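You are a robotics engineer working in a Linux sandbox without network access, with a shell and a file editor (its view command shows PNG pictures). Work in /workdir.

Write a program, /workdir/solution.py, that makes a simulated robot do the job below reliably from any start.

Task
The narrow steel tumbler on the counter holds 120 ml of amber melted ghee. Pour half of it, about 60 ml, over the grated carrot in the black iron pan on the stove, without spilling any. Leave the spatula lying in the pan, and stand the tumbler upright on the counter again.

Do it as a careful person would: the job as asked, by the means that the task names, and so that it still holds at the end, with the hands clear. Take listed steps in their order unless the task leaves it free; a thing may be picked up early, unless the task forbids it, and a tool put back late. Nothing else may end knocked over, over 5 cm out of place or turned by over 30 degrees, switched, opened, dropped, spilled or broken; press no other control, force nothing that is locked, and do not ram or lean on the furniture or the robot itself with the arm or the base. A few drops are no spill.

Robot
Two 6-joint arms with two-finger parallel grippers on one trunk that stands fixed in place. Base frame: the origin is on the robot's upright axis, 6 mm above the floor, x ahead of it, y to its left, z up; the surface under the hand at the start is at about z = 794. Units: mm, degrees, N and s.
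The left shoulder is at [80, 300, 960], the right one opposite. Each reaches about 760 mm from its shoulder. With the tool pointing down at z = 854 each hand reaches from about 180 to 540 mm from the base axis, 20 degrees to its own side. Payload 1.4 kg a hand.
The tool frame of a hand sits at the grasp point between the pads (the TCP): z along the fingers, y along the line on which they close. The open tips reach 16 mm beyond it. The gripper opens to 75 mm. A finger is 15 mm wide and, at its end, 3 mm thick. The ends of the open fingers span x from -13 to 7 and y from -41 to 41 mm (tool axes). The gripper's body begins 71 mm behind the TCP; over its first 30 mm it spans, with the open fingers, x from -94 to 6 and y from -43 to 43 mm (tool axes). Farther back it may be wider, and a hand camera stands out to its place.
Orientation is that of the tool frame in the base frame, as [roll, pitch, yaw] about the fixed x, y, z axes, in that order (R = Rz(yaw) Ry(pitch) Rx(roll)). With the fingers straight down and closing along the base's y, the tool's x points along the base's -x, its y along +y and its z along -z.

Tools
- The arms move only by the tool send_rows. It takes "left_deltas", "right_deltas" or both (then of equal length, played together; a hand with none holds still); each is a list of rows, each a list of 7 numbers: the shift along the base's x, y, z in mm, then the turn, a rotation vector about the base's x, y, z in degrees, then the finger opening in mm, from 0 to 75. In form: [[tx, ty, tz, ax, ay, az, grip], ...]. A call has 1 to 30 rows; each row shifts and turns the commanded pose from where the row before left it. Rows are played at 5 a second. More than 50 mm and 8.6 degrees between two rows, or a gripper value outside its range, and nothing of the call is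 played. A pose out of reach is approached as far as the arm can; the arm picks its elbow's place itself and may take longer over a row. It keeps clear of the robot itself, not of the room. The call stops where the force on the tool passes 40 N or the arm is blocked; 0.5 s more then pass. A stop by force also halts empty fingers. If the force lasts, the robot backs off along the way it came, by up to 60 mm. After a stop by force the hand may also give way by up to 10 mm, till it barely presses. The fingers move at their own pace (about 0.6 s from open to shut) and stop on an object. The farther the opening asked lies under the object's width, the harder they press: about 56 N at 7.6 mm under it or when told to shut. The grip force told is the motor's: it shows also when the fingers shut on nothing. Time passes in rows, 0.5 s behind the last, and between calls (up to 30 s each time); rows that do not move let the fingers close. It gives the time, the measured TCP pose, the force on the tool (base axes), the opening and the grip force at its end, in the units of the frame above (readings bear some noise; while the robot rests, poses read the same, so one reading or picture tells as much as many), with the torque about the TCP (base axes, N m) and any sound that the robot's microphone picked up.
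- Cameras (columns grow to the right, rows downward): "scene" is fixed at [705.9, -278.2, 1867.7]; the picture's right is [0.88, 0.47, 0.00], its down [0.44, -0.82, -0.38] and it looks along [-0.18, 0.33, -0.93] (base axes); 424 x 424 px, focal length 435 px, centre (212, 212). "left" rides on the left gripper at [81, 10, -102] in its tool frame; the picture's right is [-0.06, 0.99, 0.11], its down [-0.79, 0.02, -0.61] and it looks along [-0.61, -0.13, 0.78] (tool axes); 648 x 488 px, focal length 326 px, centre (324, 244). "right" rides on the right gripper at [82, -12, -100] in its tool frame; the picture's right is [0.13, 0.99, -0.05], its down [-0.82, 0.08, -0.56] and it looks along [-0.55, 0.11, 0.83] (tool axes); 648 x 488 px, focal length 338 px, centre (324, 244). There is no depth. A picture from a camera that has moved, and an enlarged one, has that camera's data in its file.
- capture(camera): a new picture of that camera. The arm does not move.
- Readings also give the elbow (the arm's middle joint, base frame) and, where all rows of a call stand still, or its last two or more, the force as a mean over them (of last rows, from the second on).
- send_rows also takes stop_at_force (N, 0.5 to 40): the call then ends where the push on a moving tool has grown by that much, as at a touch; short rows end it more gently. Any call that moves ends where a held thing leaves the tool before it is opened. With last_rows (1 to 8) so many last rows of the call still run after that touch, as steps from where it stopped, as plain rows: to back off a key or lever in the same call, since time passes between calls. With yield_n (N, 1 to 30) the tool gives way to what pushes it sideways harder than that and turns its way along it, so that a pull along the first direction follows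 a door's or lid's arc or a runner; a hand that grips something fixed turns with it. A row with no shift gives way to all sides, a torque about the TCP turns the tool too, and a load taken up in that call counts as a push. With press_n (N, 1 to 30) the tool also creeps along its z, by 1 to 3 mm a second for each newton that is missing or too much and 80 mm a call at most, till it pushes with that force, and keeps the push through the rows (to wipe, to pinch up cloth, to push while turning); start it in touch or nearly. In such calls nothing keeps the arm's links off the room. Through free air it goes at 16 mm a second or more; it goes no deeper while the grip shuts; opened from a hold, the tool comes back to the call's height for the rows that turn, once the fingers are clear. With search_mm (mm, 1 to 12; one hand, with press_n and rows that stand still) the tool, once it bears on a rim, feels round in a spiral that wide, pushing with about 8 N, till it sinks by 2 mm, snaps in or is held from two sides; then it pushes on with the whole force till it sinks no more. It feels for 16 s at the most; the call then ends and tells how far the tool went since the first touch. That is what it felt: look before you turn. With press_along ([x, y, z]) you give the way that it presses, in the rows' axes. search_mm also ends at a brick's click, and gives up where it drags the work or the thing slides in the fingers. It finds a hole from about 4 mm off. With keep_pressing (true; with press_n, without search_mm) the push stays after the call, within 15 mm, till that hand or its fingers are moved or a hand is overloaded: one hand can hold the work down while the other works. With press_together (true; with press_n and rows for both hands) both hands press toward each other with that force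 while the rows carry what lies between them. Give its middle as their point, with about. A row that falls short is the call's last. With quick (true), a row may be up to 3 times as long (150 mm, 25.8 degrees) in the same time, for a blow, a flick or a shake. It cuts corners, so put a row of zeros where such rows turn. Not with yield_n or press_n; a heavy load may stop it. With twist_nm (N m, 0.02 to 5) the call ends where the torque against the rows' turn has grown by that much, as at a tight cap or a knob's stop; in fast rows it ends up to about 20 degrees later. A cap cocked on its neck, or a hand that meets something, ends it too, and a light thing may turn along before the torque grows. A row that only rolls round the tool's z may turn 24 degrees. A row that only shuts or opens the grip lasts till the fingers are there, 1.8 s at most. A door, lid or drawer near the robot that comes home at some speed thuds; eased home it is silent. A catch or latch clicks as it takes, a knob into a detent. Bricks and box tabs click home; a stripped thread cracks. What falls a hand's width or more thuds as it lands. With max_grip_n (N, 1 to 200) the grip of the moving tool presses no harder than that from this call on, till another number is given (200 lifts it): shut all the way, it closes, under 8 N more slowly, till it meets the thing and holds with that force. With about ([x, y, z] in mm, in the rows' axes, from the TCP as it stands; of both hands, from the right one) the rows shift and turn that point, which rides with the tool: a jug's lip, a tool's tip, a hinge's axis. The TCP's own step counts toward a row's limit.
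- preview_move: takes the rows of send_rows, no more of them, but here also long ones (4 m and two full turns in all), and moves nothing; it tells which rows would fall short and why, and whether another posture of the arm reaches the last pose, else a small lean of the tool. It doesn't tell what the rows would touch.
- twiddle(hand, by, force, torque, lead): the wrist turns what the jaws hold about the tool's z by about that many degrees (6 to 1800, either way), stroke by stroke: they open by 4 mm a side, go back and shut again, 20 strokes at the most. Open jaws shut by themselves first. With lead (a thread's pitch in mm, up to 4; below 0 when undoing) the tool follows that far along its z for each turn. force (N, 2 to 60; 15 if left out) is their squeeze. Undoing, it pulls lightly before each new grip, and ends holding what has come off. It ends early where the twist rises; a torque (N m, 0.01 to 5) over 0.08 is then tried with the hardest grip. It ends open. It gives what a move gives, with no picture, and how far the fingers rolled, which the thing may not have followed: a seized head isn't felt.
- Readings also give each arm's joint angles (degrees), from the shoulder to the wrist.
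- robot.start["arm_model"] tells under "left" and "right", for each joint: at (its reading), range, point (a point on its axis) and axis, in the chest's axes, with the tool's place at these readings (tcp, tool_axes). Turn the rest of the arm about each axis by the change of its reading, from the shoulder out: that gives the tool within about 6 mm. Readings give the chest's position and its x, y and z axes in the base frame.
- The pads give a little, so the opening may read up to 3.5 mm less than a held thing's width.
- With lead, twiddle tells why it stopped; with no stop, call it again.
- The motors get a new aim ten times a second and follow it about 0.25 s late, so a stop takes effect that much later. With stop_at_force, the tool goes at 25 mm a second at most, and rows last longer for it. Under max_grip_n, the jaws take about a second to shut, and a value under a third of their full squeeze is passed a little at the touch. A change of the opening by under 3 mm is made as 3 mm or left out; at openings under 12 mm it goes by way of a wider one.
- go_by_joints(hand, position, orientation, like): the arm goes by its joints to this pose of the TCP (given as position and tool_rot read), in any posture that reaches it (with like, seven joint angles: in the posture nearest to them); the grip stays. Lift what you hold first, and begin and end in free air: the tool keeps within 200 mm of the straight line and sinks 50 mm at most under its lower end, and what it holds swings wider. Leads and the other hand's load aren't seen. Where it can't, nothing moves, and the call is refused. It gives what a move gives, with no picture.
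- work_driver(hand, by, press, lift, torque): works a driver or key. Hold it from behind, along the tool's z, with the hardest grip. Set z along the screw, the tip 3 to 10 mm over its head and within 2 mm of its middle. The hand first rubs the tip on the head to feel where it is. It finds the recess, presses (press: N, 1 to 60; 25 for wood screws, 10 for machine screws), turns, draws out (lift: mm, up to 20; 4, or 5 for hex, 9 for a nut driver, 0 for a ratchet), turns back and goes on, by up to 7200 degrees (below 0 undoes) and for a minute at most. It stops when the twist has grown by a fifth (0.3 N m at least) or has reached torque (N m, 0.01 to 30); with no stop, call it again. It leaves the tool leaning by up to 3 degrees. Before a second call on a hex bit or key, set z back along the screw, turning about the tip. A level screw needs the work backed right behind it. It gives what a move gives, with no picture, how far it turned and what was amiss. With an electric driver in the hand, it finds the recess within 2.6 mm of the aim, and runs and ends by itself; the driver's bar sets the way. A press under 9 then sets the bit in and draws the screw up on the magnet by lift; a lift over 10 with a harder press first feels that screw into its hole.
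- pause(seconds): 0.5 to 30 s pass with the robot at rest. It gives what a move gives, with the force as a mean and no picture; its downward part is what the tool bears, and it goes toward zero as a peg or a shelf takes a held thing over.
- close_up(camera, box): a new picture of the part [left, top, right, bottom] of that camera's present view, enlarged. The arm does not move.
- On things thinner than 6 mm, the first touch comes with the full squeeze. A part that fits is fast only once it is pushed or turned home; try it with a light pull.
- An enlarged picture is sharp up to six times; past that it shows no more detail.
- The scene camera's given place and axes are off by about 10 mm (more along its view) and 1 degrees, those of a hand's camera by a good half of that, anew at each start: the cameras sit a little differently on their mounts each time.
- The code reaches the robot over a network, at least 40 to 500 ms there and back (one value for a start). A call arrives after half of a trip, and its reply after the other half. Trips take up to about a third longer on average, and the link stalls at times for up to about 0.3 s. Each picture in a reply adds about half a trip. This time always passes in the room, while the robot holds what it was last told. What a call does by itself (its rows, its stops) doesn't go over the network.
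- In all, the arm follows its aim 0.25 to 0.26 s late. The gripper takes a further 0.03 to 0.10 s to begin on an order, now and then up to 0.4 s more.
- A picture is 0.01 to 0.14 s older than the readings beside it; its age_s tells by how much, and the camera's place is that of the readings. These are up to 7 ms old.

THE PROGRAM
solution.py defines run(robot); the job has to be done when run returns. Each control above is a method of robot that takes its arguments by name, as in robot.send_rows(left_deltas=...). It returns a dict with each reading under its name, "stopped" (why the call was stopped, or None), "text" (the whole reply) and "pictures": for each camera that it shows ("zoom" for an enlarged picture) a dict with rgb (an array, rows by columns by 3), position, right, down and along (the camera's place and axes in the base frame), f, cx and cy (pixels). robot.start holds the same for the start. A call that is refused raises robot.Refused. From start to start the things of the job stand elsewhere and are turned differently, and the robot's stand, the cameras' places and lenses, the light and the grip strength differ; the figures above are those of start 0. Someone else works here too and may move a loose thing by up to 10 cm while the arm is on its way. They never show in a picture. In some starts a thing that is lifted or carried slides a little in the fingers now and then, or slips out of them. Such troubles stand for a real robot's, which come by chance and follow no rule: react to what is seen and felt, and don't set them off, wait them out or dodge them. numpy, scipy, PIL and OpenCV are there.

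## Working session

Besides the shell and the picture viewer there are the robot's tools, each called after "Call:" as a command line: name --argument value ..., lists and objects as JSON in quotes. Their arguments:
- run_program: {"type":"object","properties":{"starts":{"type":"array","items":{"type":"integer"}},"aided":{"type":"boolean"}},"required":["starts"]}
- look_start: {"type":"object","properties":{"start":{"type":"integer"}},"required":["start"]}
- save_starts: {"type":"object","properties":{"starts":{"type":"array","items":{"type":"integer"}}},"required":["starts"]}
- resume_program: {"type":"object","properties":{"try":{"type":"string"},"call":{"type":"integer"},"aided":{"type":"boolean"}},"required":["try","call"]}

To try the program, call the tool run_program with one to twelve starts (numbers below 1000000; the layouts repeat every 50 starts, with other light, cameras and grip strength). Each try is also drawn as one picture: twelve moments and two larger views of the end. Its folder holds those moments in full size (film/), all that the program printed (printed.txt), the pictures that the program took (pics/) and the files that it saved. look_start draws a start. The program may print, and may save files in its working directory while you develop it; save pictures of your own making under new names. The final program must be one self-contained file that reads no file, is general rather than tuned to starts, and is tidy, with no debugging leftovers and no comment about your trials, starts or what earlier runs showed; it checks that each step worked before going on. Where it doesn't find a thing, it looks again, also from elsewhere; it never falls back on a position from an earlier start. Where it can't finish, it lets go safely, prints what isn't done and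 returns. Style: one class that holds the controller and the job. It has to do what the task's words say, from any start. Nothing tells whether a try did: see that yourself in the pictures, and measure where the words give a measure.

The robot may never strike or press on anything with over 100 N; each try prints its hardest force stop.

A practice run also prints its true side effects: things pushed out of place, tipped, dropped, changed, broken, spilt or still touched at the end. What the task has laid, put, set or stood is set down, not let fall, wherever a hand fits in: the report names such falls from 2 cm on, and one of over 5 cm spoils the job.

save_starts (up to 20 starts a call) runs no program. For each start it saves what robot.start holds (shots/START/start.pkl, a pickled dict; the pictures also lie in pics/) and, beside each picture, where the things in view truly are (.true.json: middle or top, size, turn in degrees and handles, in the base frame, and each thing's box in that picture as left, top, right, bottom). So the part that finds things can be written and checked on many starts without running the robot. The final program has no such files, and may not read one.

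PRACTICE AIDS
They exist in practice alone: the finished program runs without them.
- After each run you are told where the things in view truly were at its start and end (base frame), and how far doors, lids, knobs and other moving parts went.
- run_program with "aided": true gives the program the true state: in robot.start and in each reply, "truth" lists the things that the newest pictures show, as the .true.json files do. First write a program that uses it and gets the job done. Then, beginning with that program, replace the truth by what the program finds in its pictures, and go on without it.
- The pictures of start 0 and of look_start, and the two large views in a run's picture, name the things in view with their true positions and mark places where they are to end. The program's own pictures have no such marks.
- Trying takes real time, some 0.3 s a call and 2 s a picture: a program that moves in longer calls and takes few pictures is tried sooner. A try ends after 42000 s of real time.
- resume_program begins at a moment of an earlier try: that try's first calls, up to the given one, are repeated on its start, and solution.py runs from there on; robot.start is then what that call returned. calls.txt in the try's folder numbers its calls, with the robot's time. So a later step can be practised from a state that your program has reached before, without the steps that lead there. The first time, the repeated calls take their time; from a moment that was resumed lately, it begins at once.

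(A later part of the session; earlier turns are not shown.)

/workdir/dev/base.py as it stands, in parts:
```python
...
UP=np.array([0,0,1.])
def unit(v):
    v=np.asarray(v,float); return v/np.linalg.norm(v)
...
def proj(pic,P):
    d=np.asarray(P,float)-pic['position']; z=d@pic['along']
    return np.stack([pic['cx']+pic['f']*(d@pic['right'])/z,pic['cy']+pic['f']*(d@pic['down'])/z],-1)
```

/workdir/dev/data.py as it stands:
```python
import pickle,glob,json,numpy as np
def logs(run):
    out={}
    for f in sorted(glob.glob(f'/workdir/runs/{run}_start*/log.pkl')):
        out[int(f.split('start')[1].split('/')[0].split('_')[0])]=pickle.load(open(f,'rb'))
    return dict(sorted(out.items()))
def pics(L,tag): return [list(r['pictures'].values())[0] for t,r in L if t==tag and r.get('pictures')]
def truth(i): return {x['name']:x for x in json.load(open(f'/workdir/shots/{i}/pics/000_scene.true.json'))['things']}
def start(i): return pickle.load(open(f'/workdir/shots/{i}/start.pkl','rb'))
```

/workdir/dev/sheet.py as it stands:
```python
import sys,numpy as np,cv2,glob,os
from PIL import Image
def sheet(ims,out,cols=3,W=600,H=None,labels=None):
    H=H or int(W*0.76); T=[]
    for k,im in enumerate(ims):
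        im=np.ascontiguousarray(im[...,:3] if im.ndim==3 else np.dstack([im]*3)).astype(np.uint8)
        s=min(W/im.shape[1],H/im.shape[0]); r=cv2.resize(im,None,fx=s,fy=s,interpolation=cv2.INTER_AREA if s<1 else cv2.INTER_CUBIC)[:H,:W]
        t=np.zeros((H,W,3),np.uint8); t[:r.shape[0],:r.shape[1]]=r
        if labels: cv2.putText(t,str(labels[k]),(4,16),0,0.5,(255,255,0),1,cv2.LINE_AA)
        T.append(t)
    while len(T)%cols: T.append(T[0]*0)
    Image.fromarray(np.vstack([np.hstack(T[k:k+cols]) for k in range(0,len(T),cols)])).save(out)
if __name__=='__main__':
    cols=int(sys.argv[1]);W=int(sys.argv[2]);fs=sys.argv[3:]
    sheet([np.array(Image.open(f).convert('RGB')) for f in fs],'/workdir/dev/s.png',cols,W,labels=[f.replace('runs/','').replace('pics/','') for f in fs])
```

View /workdir/dev/s.png

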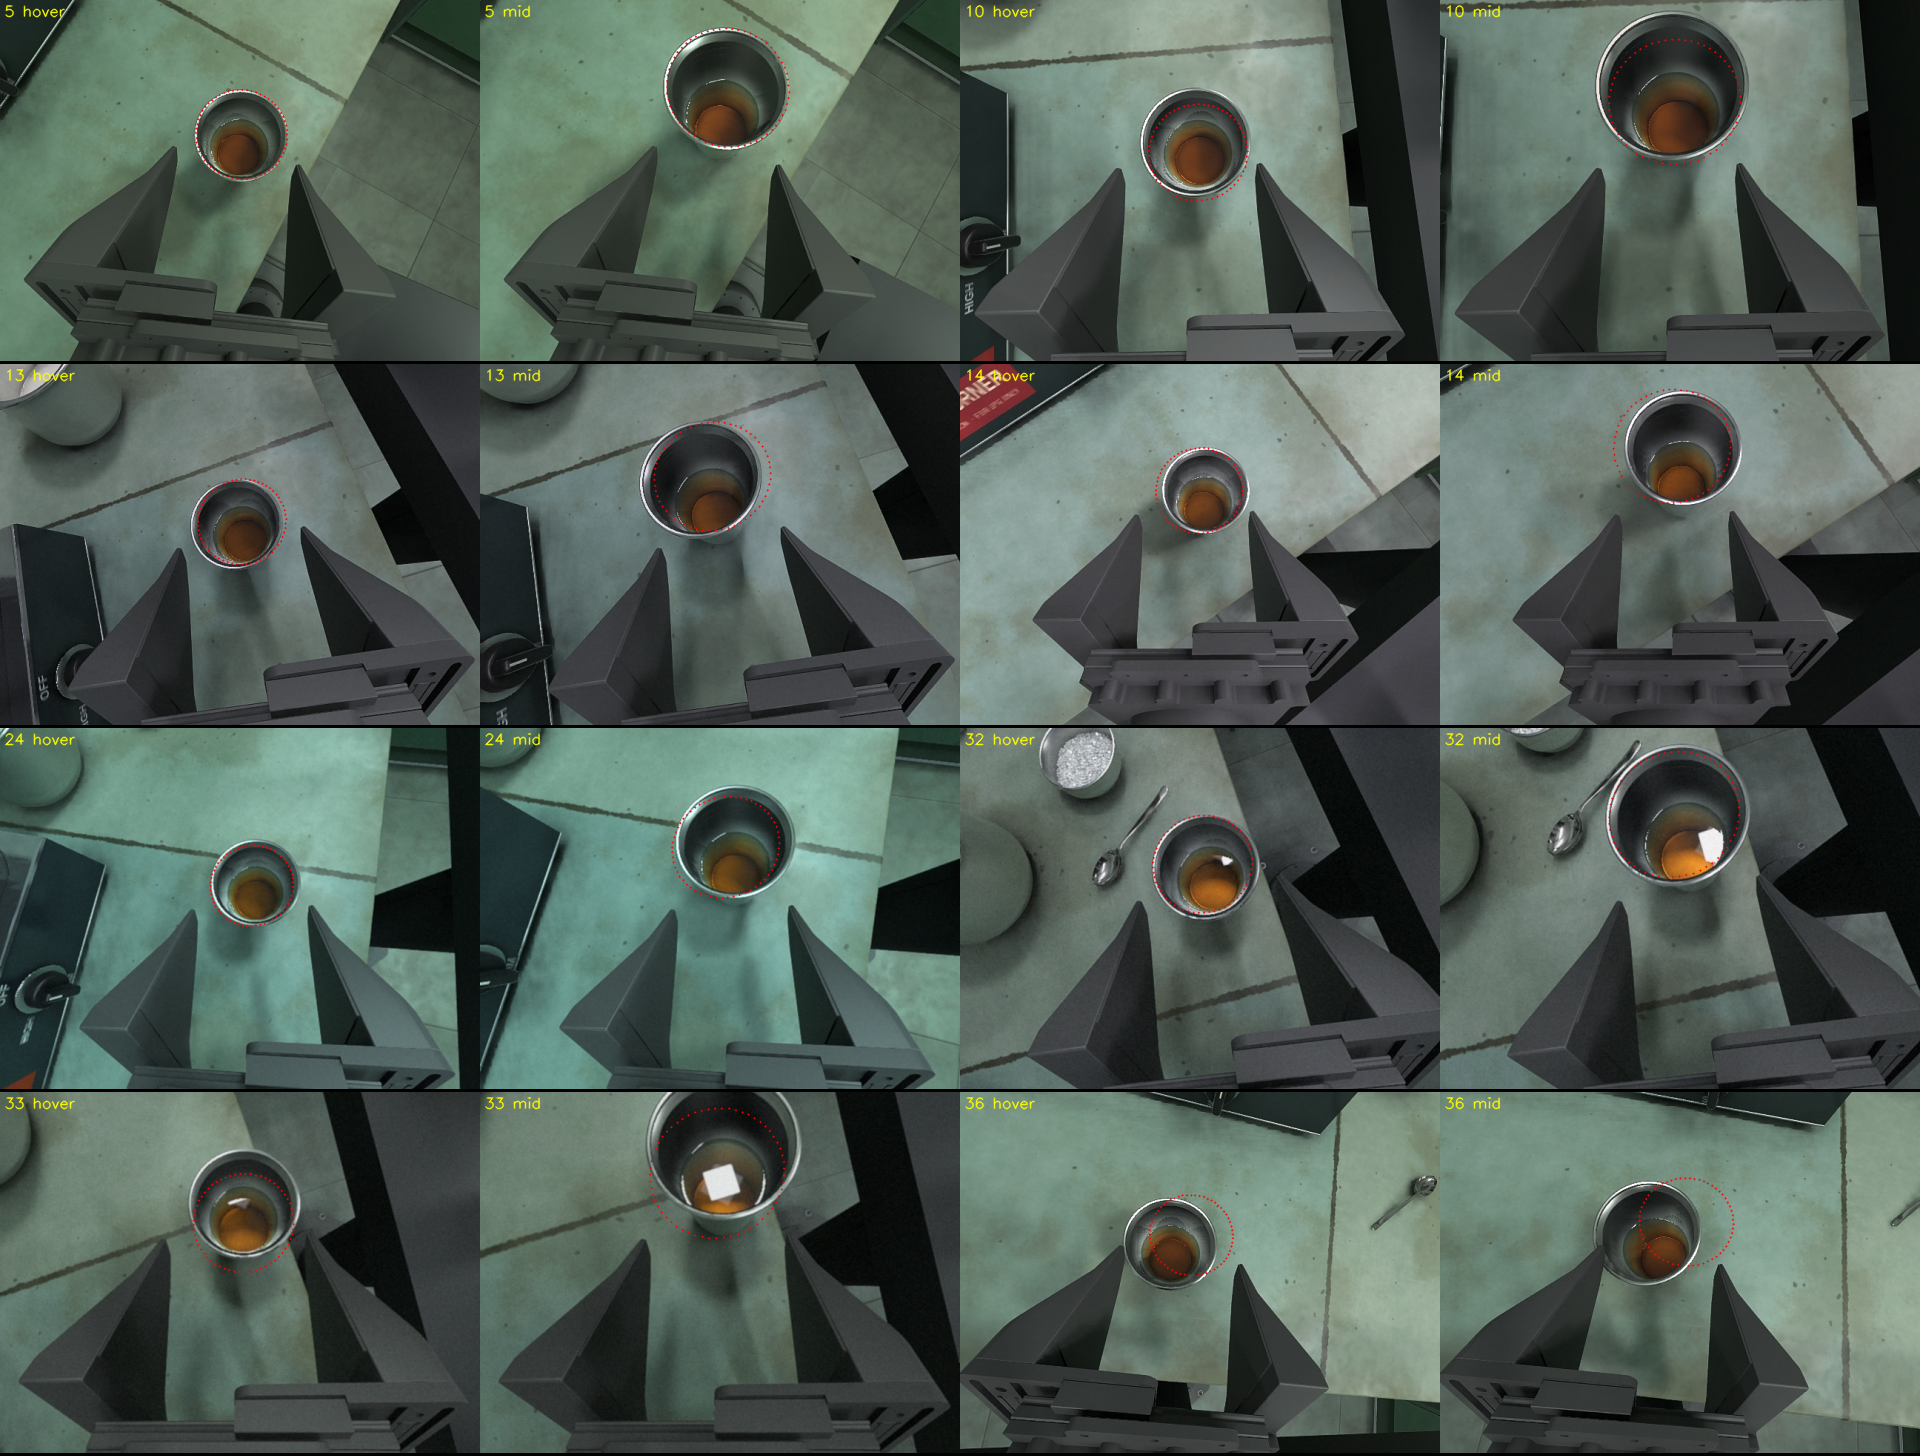

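```bash
cd /workdir/dev; python3 - <<'E'
from base import *
from data import *
from sheet import sheet
LL=logs('006')
g=lambda im:(255*(im/255.)**0.7).astype(np.uint8)
ims=[g(pics(LL[10],'mid')[0]['rgb'][5:230,200:425]),g(pics(LL[14],'mid')[0]['rgb'][25:205,240:420]),g(pics(LL[32],'mid')[0]['rgb'][15:225,218:428])]
sheet(ims,'s.png',3,650,650)
sheet([pics(L,'ztum')[0]['rgb'] for L in LL.values()]+[pics(L,'zpan')[0]['rgb'] for L in LL.values()],'s2.png',6,325,325,list(LL)*2)
E
```

```text
(no output)
```

View /workdir/dev/s.png

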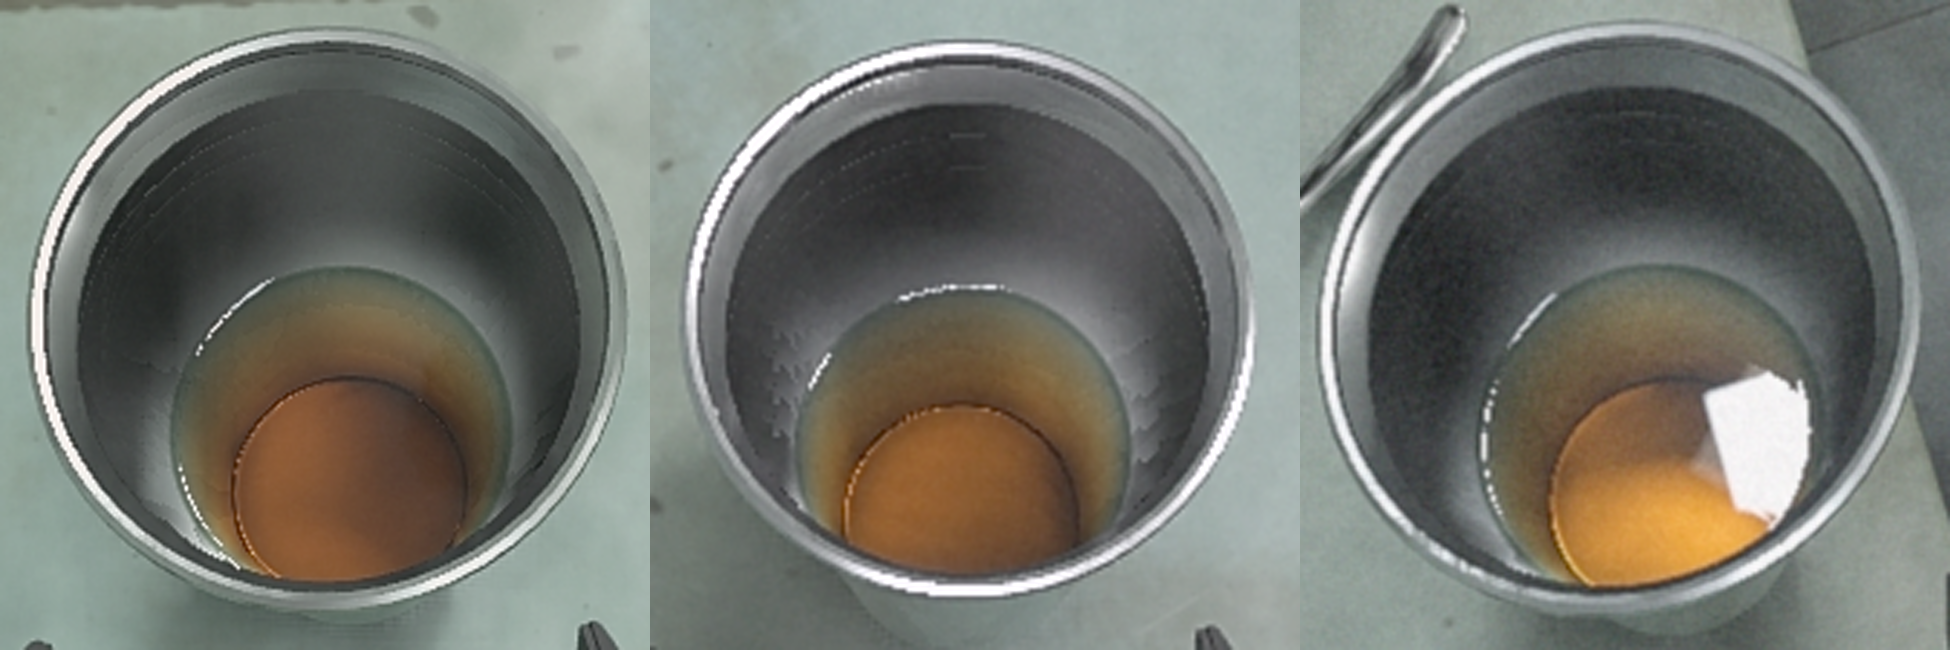

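View /workdir/dev/s2.png

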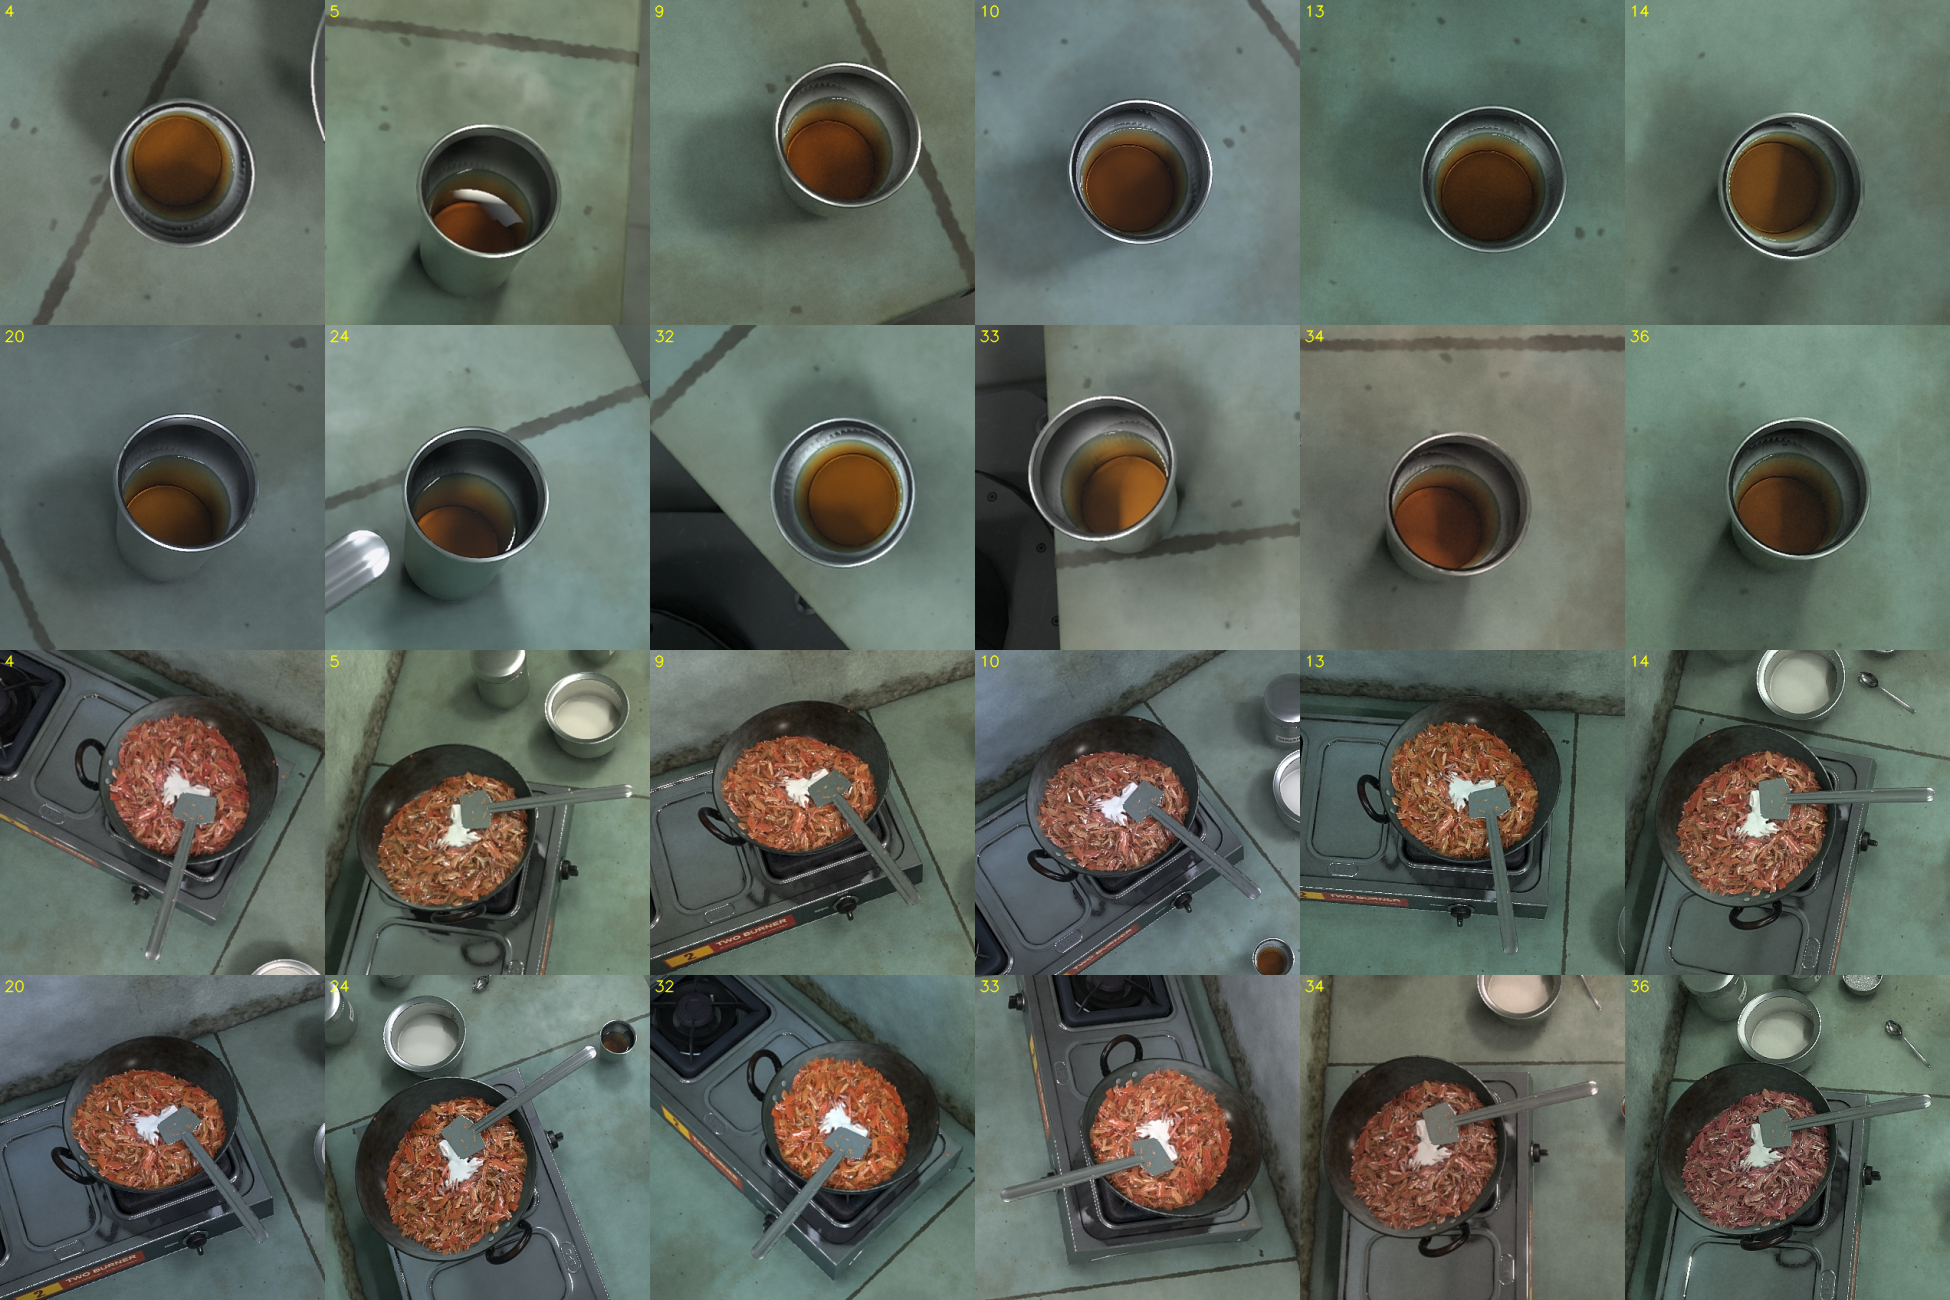

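```bash
cd /workdir/dev; cat > v1.py <<'E'
from base import *
from data import *
from sheet import sheet
from scipy.optimize import least_squares, minimize
from scipy.ndimage import gaussian_filter1d, gaussian_filter
def sample(img,uv):
    uv=np.asarray(uv,np.float32); sh=uv.shape[:-1]; uv=uv.reshape(-1,sh[-1],2)
    o=cv2.remap(img,uv,None,cv2.INTER_LINEAR,borderMode=cv2.BORDER_CONSTANT,borderValue=(np.nan,)*3)
    return o.reshape(sh+img.shape[2:])
def spokes(u,n):
    a=unit(np.cross(u,[0.3,1,0.1]));b=np.cross(u,a);t=np.arange(n)*2*np.pi/n
    return np.cos(t)[:,None]*a+np.sin(t)[:,None]*b
def lum(pic): return np.log(pic['rgb'].astype(np.float32).mean(2)+12)
def coarse(pic,C,u,reach=40):
    L=lum(pic); S=spokes(u,48); a,b=S[0],S[12]; g=np.arange(-reach-55,reach+55.1,1.)
    pxmm=pic['f']/((C-pic['position'])@pic['along'])
    I=sample(cv2.GaussianBlur(L,(0,0),0.5*pxmm),proj(pic,C+g[None,:,None]*a+g[:,None,None]*b))
    gy,gx=np.nan_to_num(np.gradient(I)); m=np.hypot(gx,gy); w=1/(m*m+0.05**2)
    c2,s2=((gx*gx-gy*gy)*w).astype(np.float32),(2*gx*gy*w).astype(np.float32)
    y,x=np.mgrid[-52:53,-52:53]; r=np.hypot(x,y); t=np.arctan2(y,x); best=(-1,)
    for R in np.arange(29,47,1.):
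        k=np.exp(-.5*((r-R*0.96)/(R*0.05))**2); k/=k.sum()
        sc=(cv2.filter2D(c2,-1,k*np.cos(2*t))+cv2.filter2D(s2,-1,k*np.sin(2*t)))[55:-55,55:-55]
        j,i=np.unravel_index(sc.argmax(),sc.shape); best=max(best,(sc[j,i],R,g[i+55],g[j+55]))
    _,R,x,y=best
    return pic['position']+(C+x*a+y*b-pic['position'])*37/R,best[0]
def unwrap(pic,C,u,dz,rs,img,n=180):
    return sample(img,proj(pic,C-dz*u+rs[:,None,None]*spokes(u,n)))
if __name__=='__main__':
    ims=[];lab=[]
    for i,Lg in logs('006').items():
        t=truth(i)['steel tumbler'];C0=np.r_[t['centre'][:2],t['foot_top_z'][1]-1]
        for tag in('hover','mid','ztum'):
            for p in pics(Lg,tag):
                C,s=coarse(p,C0,UP); print(i,tag,C-C0,round(s,2))
                if tag!='hover':
                    ims.append(np.nan_to_num(255*(unwrap(p,C,UP,0,np.arange(26,44,.1),p['rgb'].astype(np.float32),360)/255)**.7));lab.append(f'{i} {tag}')
    sheet(ims,'s.png',5,360,184,lab)
E
python3 v1.py
```

```text
4 ztum [  0.46 -10.14 -29.33] 0.77
5 hover [0.29 0.96 0.  ] 0.67
5 mid [0.69 2.36 3.29] 0.62
5 ztum [ -1.16   9.1  -34.06] 0.69
9 ztum [  6.23 -17.53   0.  ] 0.7
10 hover [ 0.67 -4.27 17.27] 0.68
10 mid [  0.94  -9.34 -35.72] 0.67
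10 ztum [ -1.84   0.44 -28.16] 0.71
13 hover [5.04 0.97 4.54] 0.67
13 mid [7.79 2.33 6.4 ] 0.64
13 ztum [ -7.18 -13.51   0.  ] 0.71
14 hover [-2.07 -5.2  -4.81] 0.69
14 mid [ -3.03  -5.17 -11.15] 0.65
14 ztum [ -4.2    9.1  -34.63] 0.72
20 ztum [  4.72 -15.05 -36.36] 0.66
24 hover [-4.18 -1.48  8.93] 0.73
24 mid [-5.36 -0.48  0.  ] 0.66
24 ztum [ -3.18 -11.28 -56.32] 0.65
32 hover [-1.57  4.31  8.86] 0.69
32 mid [-0.77  4.41  0.  ] 0.66
32 ztum [  8.12  -9.46 -29.74] 0.74
33 hover [-3.53 -7.87 16.82] 0.7
33 mid [-4.9  -6.94  6.45] 0.54
33 ztum [-16.67   7.09   0.  ] 0.7
34 ztum [5.08 9.96 0.  ] 0.7
36 hover [ -9.21  24.32 -10.21] 0.58
36 mid [-15.05  27.42   3.99] 0.58
36 ztum [ -18.02  -25.66 -163.31] 0.68
```

View /workdir/dev/s.png

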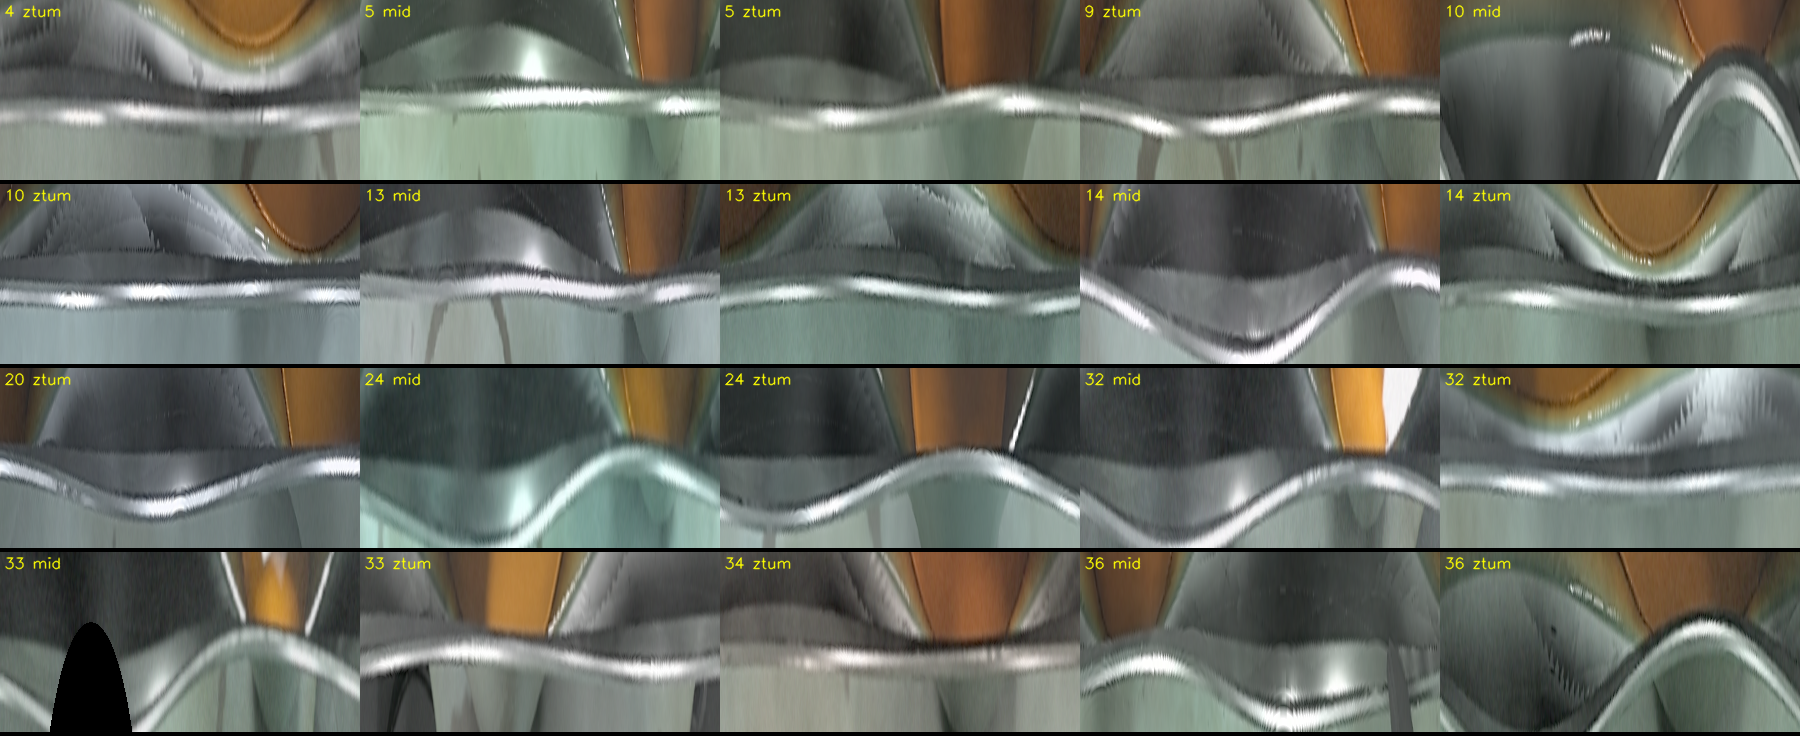

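```bash
cd /workdir/dev; cat > v2.py <<'E'
from v1 import *
BEAD=36.2
def coarse(pic,C,u,reach=40,sizes=np.arange(29,47,.75)):
    L=lum(pic); S=spokes(u,48); a,b=S[0],S[12]; st=.6; n=int(50/st); g=np.arange(-int(reach/st)-n,int(reach/st)+n+1)*st
    I=sample(L,proj(pic,C+g[None,:,None]*a+g[:,None,None]*b))
    I=cv2.GaussianBlur(I,(0,0),1.1)
    xx,yy,xy=[np.nan_to_num(cv2.Sobel(I,-1,*o))/4 for o in((2,0),(0,2),(1,1))]
    spread=np.hypot(xx-yy,2*xy)+1e-6; ridge=np.maximum(0,-(xx+yy)); w=ridge/(ridge+.02)/spread
    c2,s2=-(xx-yy)*w,-2*xy*w
    y,x=np.mgrid[-n:n+1,-n:n+1]*st; r=np.hypot(x,y); t=np.arctan2(y,x); best=(-1,)
    for R in sizes:
        k=np.exp(-.5*((r-R)/.6)**2); k/=k.sum()
        sc=(cv2.filter2D(c2,-1,k*np.cos(2*t))+cv2.filter2D(s2,-1,k*np.sin(2*t)))[n:-n,n:-n]
        j,i=np.unravel_index(sc.argmax(),sc.shape); best=max(best,(sc[j,i],R,g[i+n],g[j+n]))
    _,R,x,y=best
    return pic['position']+(C+x*a+y*b-pic['position'])*BEAD/R,best[0]
def trace(pic,img,C,u,radius,depth,win,width,sign):
    S=spokes(u,120); st=width/4; off=np.arange(-win-4*width,win+4*width,st)
    pr=sample(img,proj(pic,C-depth*u+(radius+off)[None,:,None]*S[:,None]))
    pr=sign*gaussian_filter1d(pr,2,axis=1); k=10
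    lo,hi=pr[:,k:-k]-pr[:,:-2*k],pr[:,k:-k]-pr[:,2*k:]
    r=np.nan_to_num(np.sqrt(np.clip(lo,0,None)*np.clip(hi,0,None))); off=off[k:-k]
    r[:,np.abs(off)>win]=0
    i=r.argmax(1); s=r.max(1)
    return C-depth*u+(radius+off[i])[:,None]*S,s
def radial(pic,P,C,u,depth):
    d=P-pic['position']; o=pic['position']-(C-depth*u)
    return np.linalg.norm(o-d*((o@u)/(d@u))[:,None],axis=1)
def fit(pic,C,u0,FL=(25.0,96.),free=False,sig=4):
    L=lum(pic); S=spokes(u0,4); x=np.r_[C,0,0,0]
    un=lambda x:(x[:3],unit(u0+np.radians(x[3])*S[0]+np.radians(x[4])*S[1]))
    for wr,wb in((3,0),(1.5,9),(1,3),(1,1.5)):
        C,u=un(x)
        P,s=trace(pic,L,C,u,BEAD,0,wr,.6,1); P=P[s>.05]
        Q=np.zeros((0,3))
        if wb:
            Q,s=trace(pic,L,C,u,FL[0]+x[5],FL[1],wb,.55,-1); Q=Q[(s>.03)&(radial(pic,Q,C,u,5)<31)]
        def res(x):
            C,u=un(x); return np.r_[(radial(pic,P,C,u,0)-BEAD)/.3,(radial(pic,Q,C,u,FL[1])-FL[0]-x[5])/.4,x[3:5]/sig,x[5]*(.1 if free else 1000)]
        r=least_squares(res,x,loss='soft_l1' if wb!=1.5 else 'cauchy'); x=r.x
    return *un(x),x[5],(np.abs(r.fun[:len(P)])<1.7).sum(),(np.abs(r.fun[len(P):-3])<1.7).sum()
def wall(h): return 25.2+(33.2-25.2)*h/91
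def wallmap(pic,C,u,img,hs,n=180):
    P=C+(hs-96)[:,None,None]*u+wall(hs)[:,None,None]*spokes(u,n)
    o=sample(img,proj(pic,P)); o[radial(pic,P.reshape(-1,3),C,u,0).reshape(P.shape[:2])>34.5]=np.nan
    return o
if __name__=='__main__':
    ims=[];lab=[];prof=[]
    for i,Lg in logs('006').items():
        t=truth(i)['steel tumbler'];C0=np.r_[t['centre'][:2],t['foot_top_z'][1]-1]
        for tag in('hover','mid','ztum'):
            for p in pics(Lg,tag):
                C,s=coarse(p,C0,UP); C,u,dr,n1,n2=fit(p,C,UP,free=True)
                f=p['rgb'].astype(np.float32)+6; Y=np.log((f[...,0]+f[...,1])/2/f[...,2]); hs=np.arange(85,0,-.5)
                W=wallmap(p,C,u,Y,hs); far=spokes(u,180)@unit((C-p['position'])*[1,1,0])>0.3
                m=np.nanmedian(W[:,far],1); m-=np.median(m[10:40]); h1,h2=hs[np.argmax(m>.12)],hs[np.argmax(m>.3)]; prof.append(m)
                print(i,tag,(C-C0).round(1),round(s,2),np.degrees(u[:2]).round(1),'dr %.2f'%dr,n1,n2,'dist %.0f'%np.linalg.norm(C-p['position']),h1,h2)
                if tag!='hover':
                    ims.append(np.nan_to_num(255*(wallmap(p,C,u,p['rgb'].astype(np.float32),np.arange(92,0,-.5),360)/255)**.7));lab.append(f'{i} {tag}')
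    sheet(ims,'s.png',5,360,184,lab)
E
python3 v2.py 2>&1 | grep -v -i warn
```

```text
4 ztum [ 2.3 -6.8  9.7] 0.73 [-0.1  0.9] dr -0.22 118 119 dist 1050 39.5 33.5
5 hover [-0.   1.6  3. ] 0.62 [-0.4  1.9] dr 0.97 91 82 dist 176 44.5 37.5
5 mid [0.9 1.5 0.4] 0.63 [-0.6  2.8] dr 1.77 92 63 dist 141 44.5 38.5
5 ztum [  1.5  16.1 -12.6] 0.65 [0.2 1.4] dr 1.21 99 27 dist 1335 41.5 36.5
9 ztum [  2.6 -13.6  24.5] 0.69 [-1.7  2.5] dr -0.01 118 64 dist 1020 41.5 36.5
10 hover [ 0.8 -2.5 18.9] 0.61 [-0.3  4.9] dr 0.98 81 111 dist 166 44.0 38.0
10 mid [ 0.7  0.5 17.3] 0.59 [-0.3  6.1] dr 1.69 83 74 dist 129 44.5 38.5
10 ztum [ -2.8   2.5 -10. ] 0.66 [0.1 0.8] dr -0.18 117 87 dist 1033 40.5 35.0
13 hover [5.8 1.9 5.4] 0.58 [2.2 2.3] dr 1.22 80 87 dist 175 44.0 37.5
13 mid [8.4 2.3 4.7] 0.6 [2.1 3.5] dr 1.94 89 62 dist 138 43.5 37.0
13 ztum [-11.  -11.6  29.9] 0.68 [-1.2  0.6] dr -0.42 120 118 dist 1344 40.0 34.5
14 hover [-2.8 -4.5 -1.8] 0.62 [-3.6 -0.6] dr 1.27 97 80 dist 185 44.0 39.0
14 mid [-4.3 -5.3 -3.1] 0.59 [-4.2 -0.3] dr 1.94 93 62 dist 148 44.0 39.5
14 ztum [ 1.7  9.9 13.1] 0.7 [ 0.9 -0.6] dr -0.41 110 113 dist 1241 38.0 30.5
20 ztum [-3.8 -6.8  1.4] 0.63 [-1.8  2.8] dr 0.40 102 50 dist 1393 41.0 35.5
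24 hover [-4.2 -0.1 11. ] 0.59 [-3.4  0.4] dr 0.77 84 25 dist 171 48.0 43.5
24 mid [-7.6  0.6  9.6] 0.54 [-4.2  3.2] dr 2.11 88 60 dist 136 45.0 40.0
24 ztum [10.9  0.7 -5.1] 0.6 [1.9 1. ] dr 1.30 94 42 dist 1075 42.0 35.5
32 hover [-1.   6.  10.3] 0.69 [0.6 3. ] dr 1.22 102 98 dist 170 44.0 37.5
32 mid [-1.2  6.9 10.4] 0.69 [0.8 3.8] dr 2.30 110 48 dist 134 43.5 36.5
32 ztum [  8.3 -12.2   4.6] 0.7 [-0.6 -0.5] dr -0.17 120 120 dist 1069 41.0 36.0
33 hover [-3.5 -8.  15.7] 0.68 [-2.1  4.9] dr 1.12 108 73 dist 168 43.0 37.5
33 mid [-6.2 -5.3 16. ] 0.49 [-2.5  4.8] dr 2.68 83 26 dist 132 44.0 31.0
33 ztum [-15.1   5.6  10. ] 0.7 [ 1.6 -2.4] dr 0.19 120 58 dist 1076 40.5 34.5
34 ztum [ 6.7 11.9 10.6] 0.64 [0.3 1.2] dr -0.19 95 67 dist 1038 39.5 33.0
36 hover [-13.5  17.   15.1] 0.56 [-2.9 -2.7] dr 1.14 98 113 dist 169 44.5 39.0
36 mid [-18.7  27.6  16.4] 0.53 [-4.5  3.6] dr 1.28 96 73 dist 147 44.0 39.0
36 ztum [-0.6  3.9  2.1] 0.68 [0.8 1.8] dr -0.11 104 61 dist 1077 40.0 33.5
```

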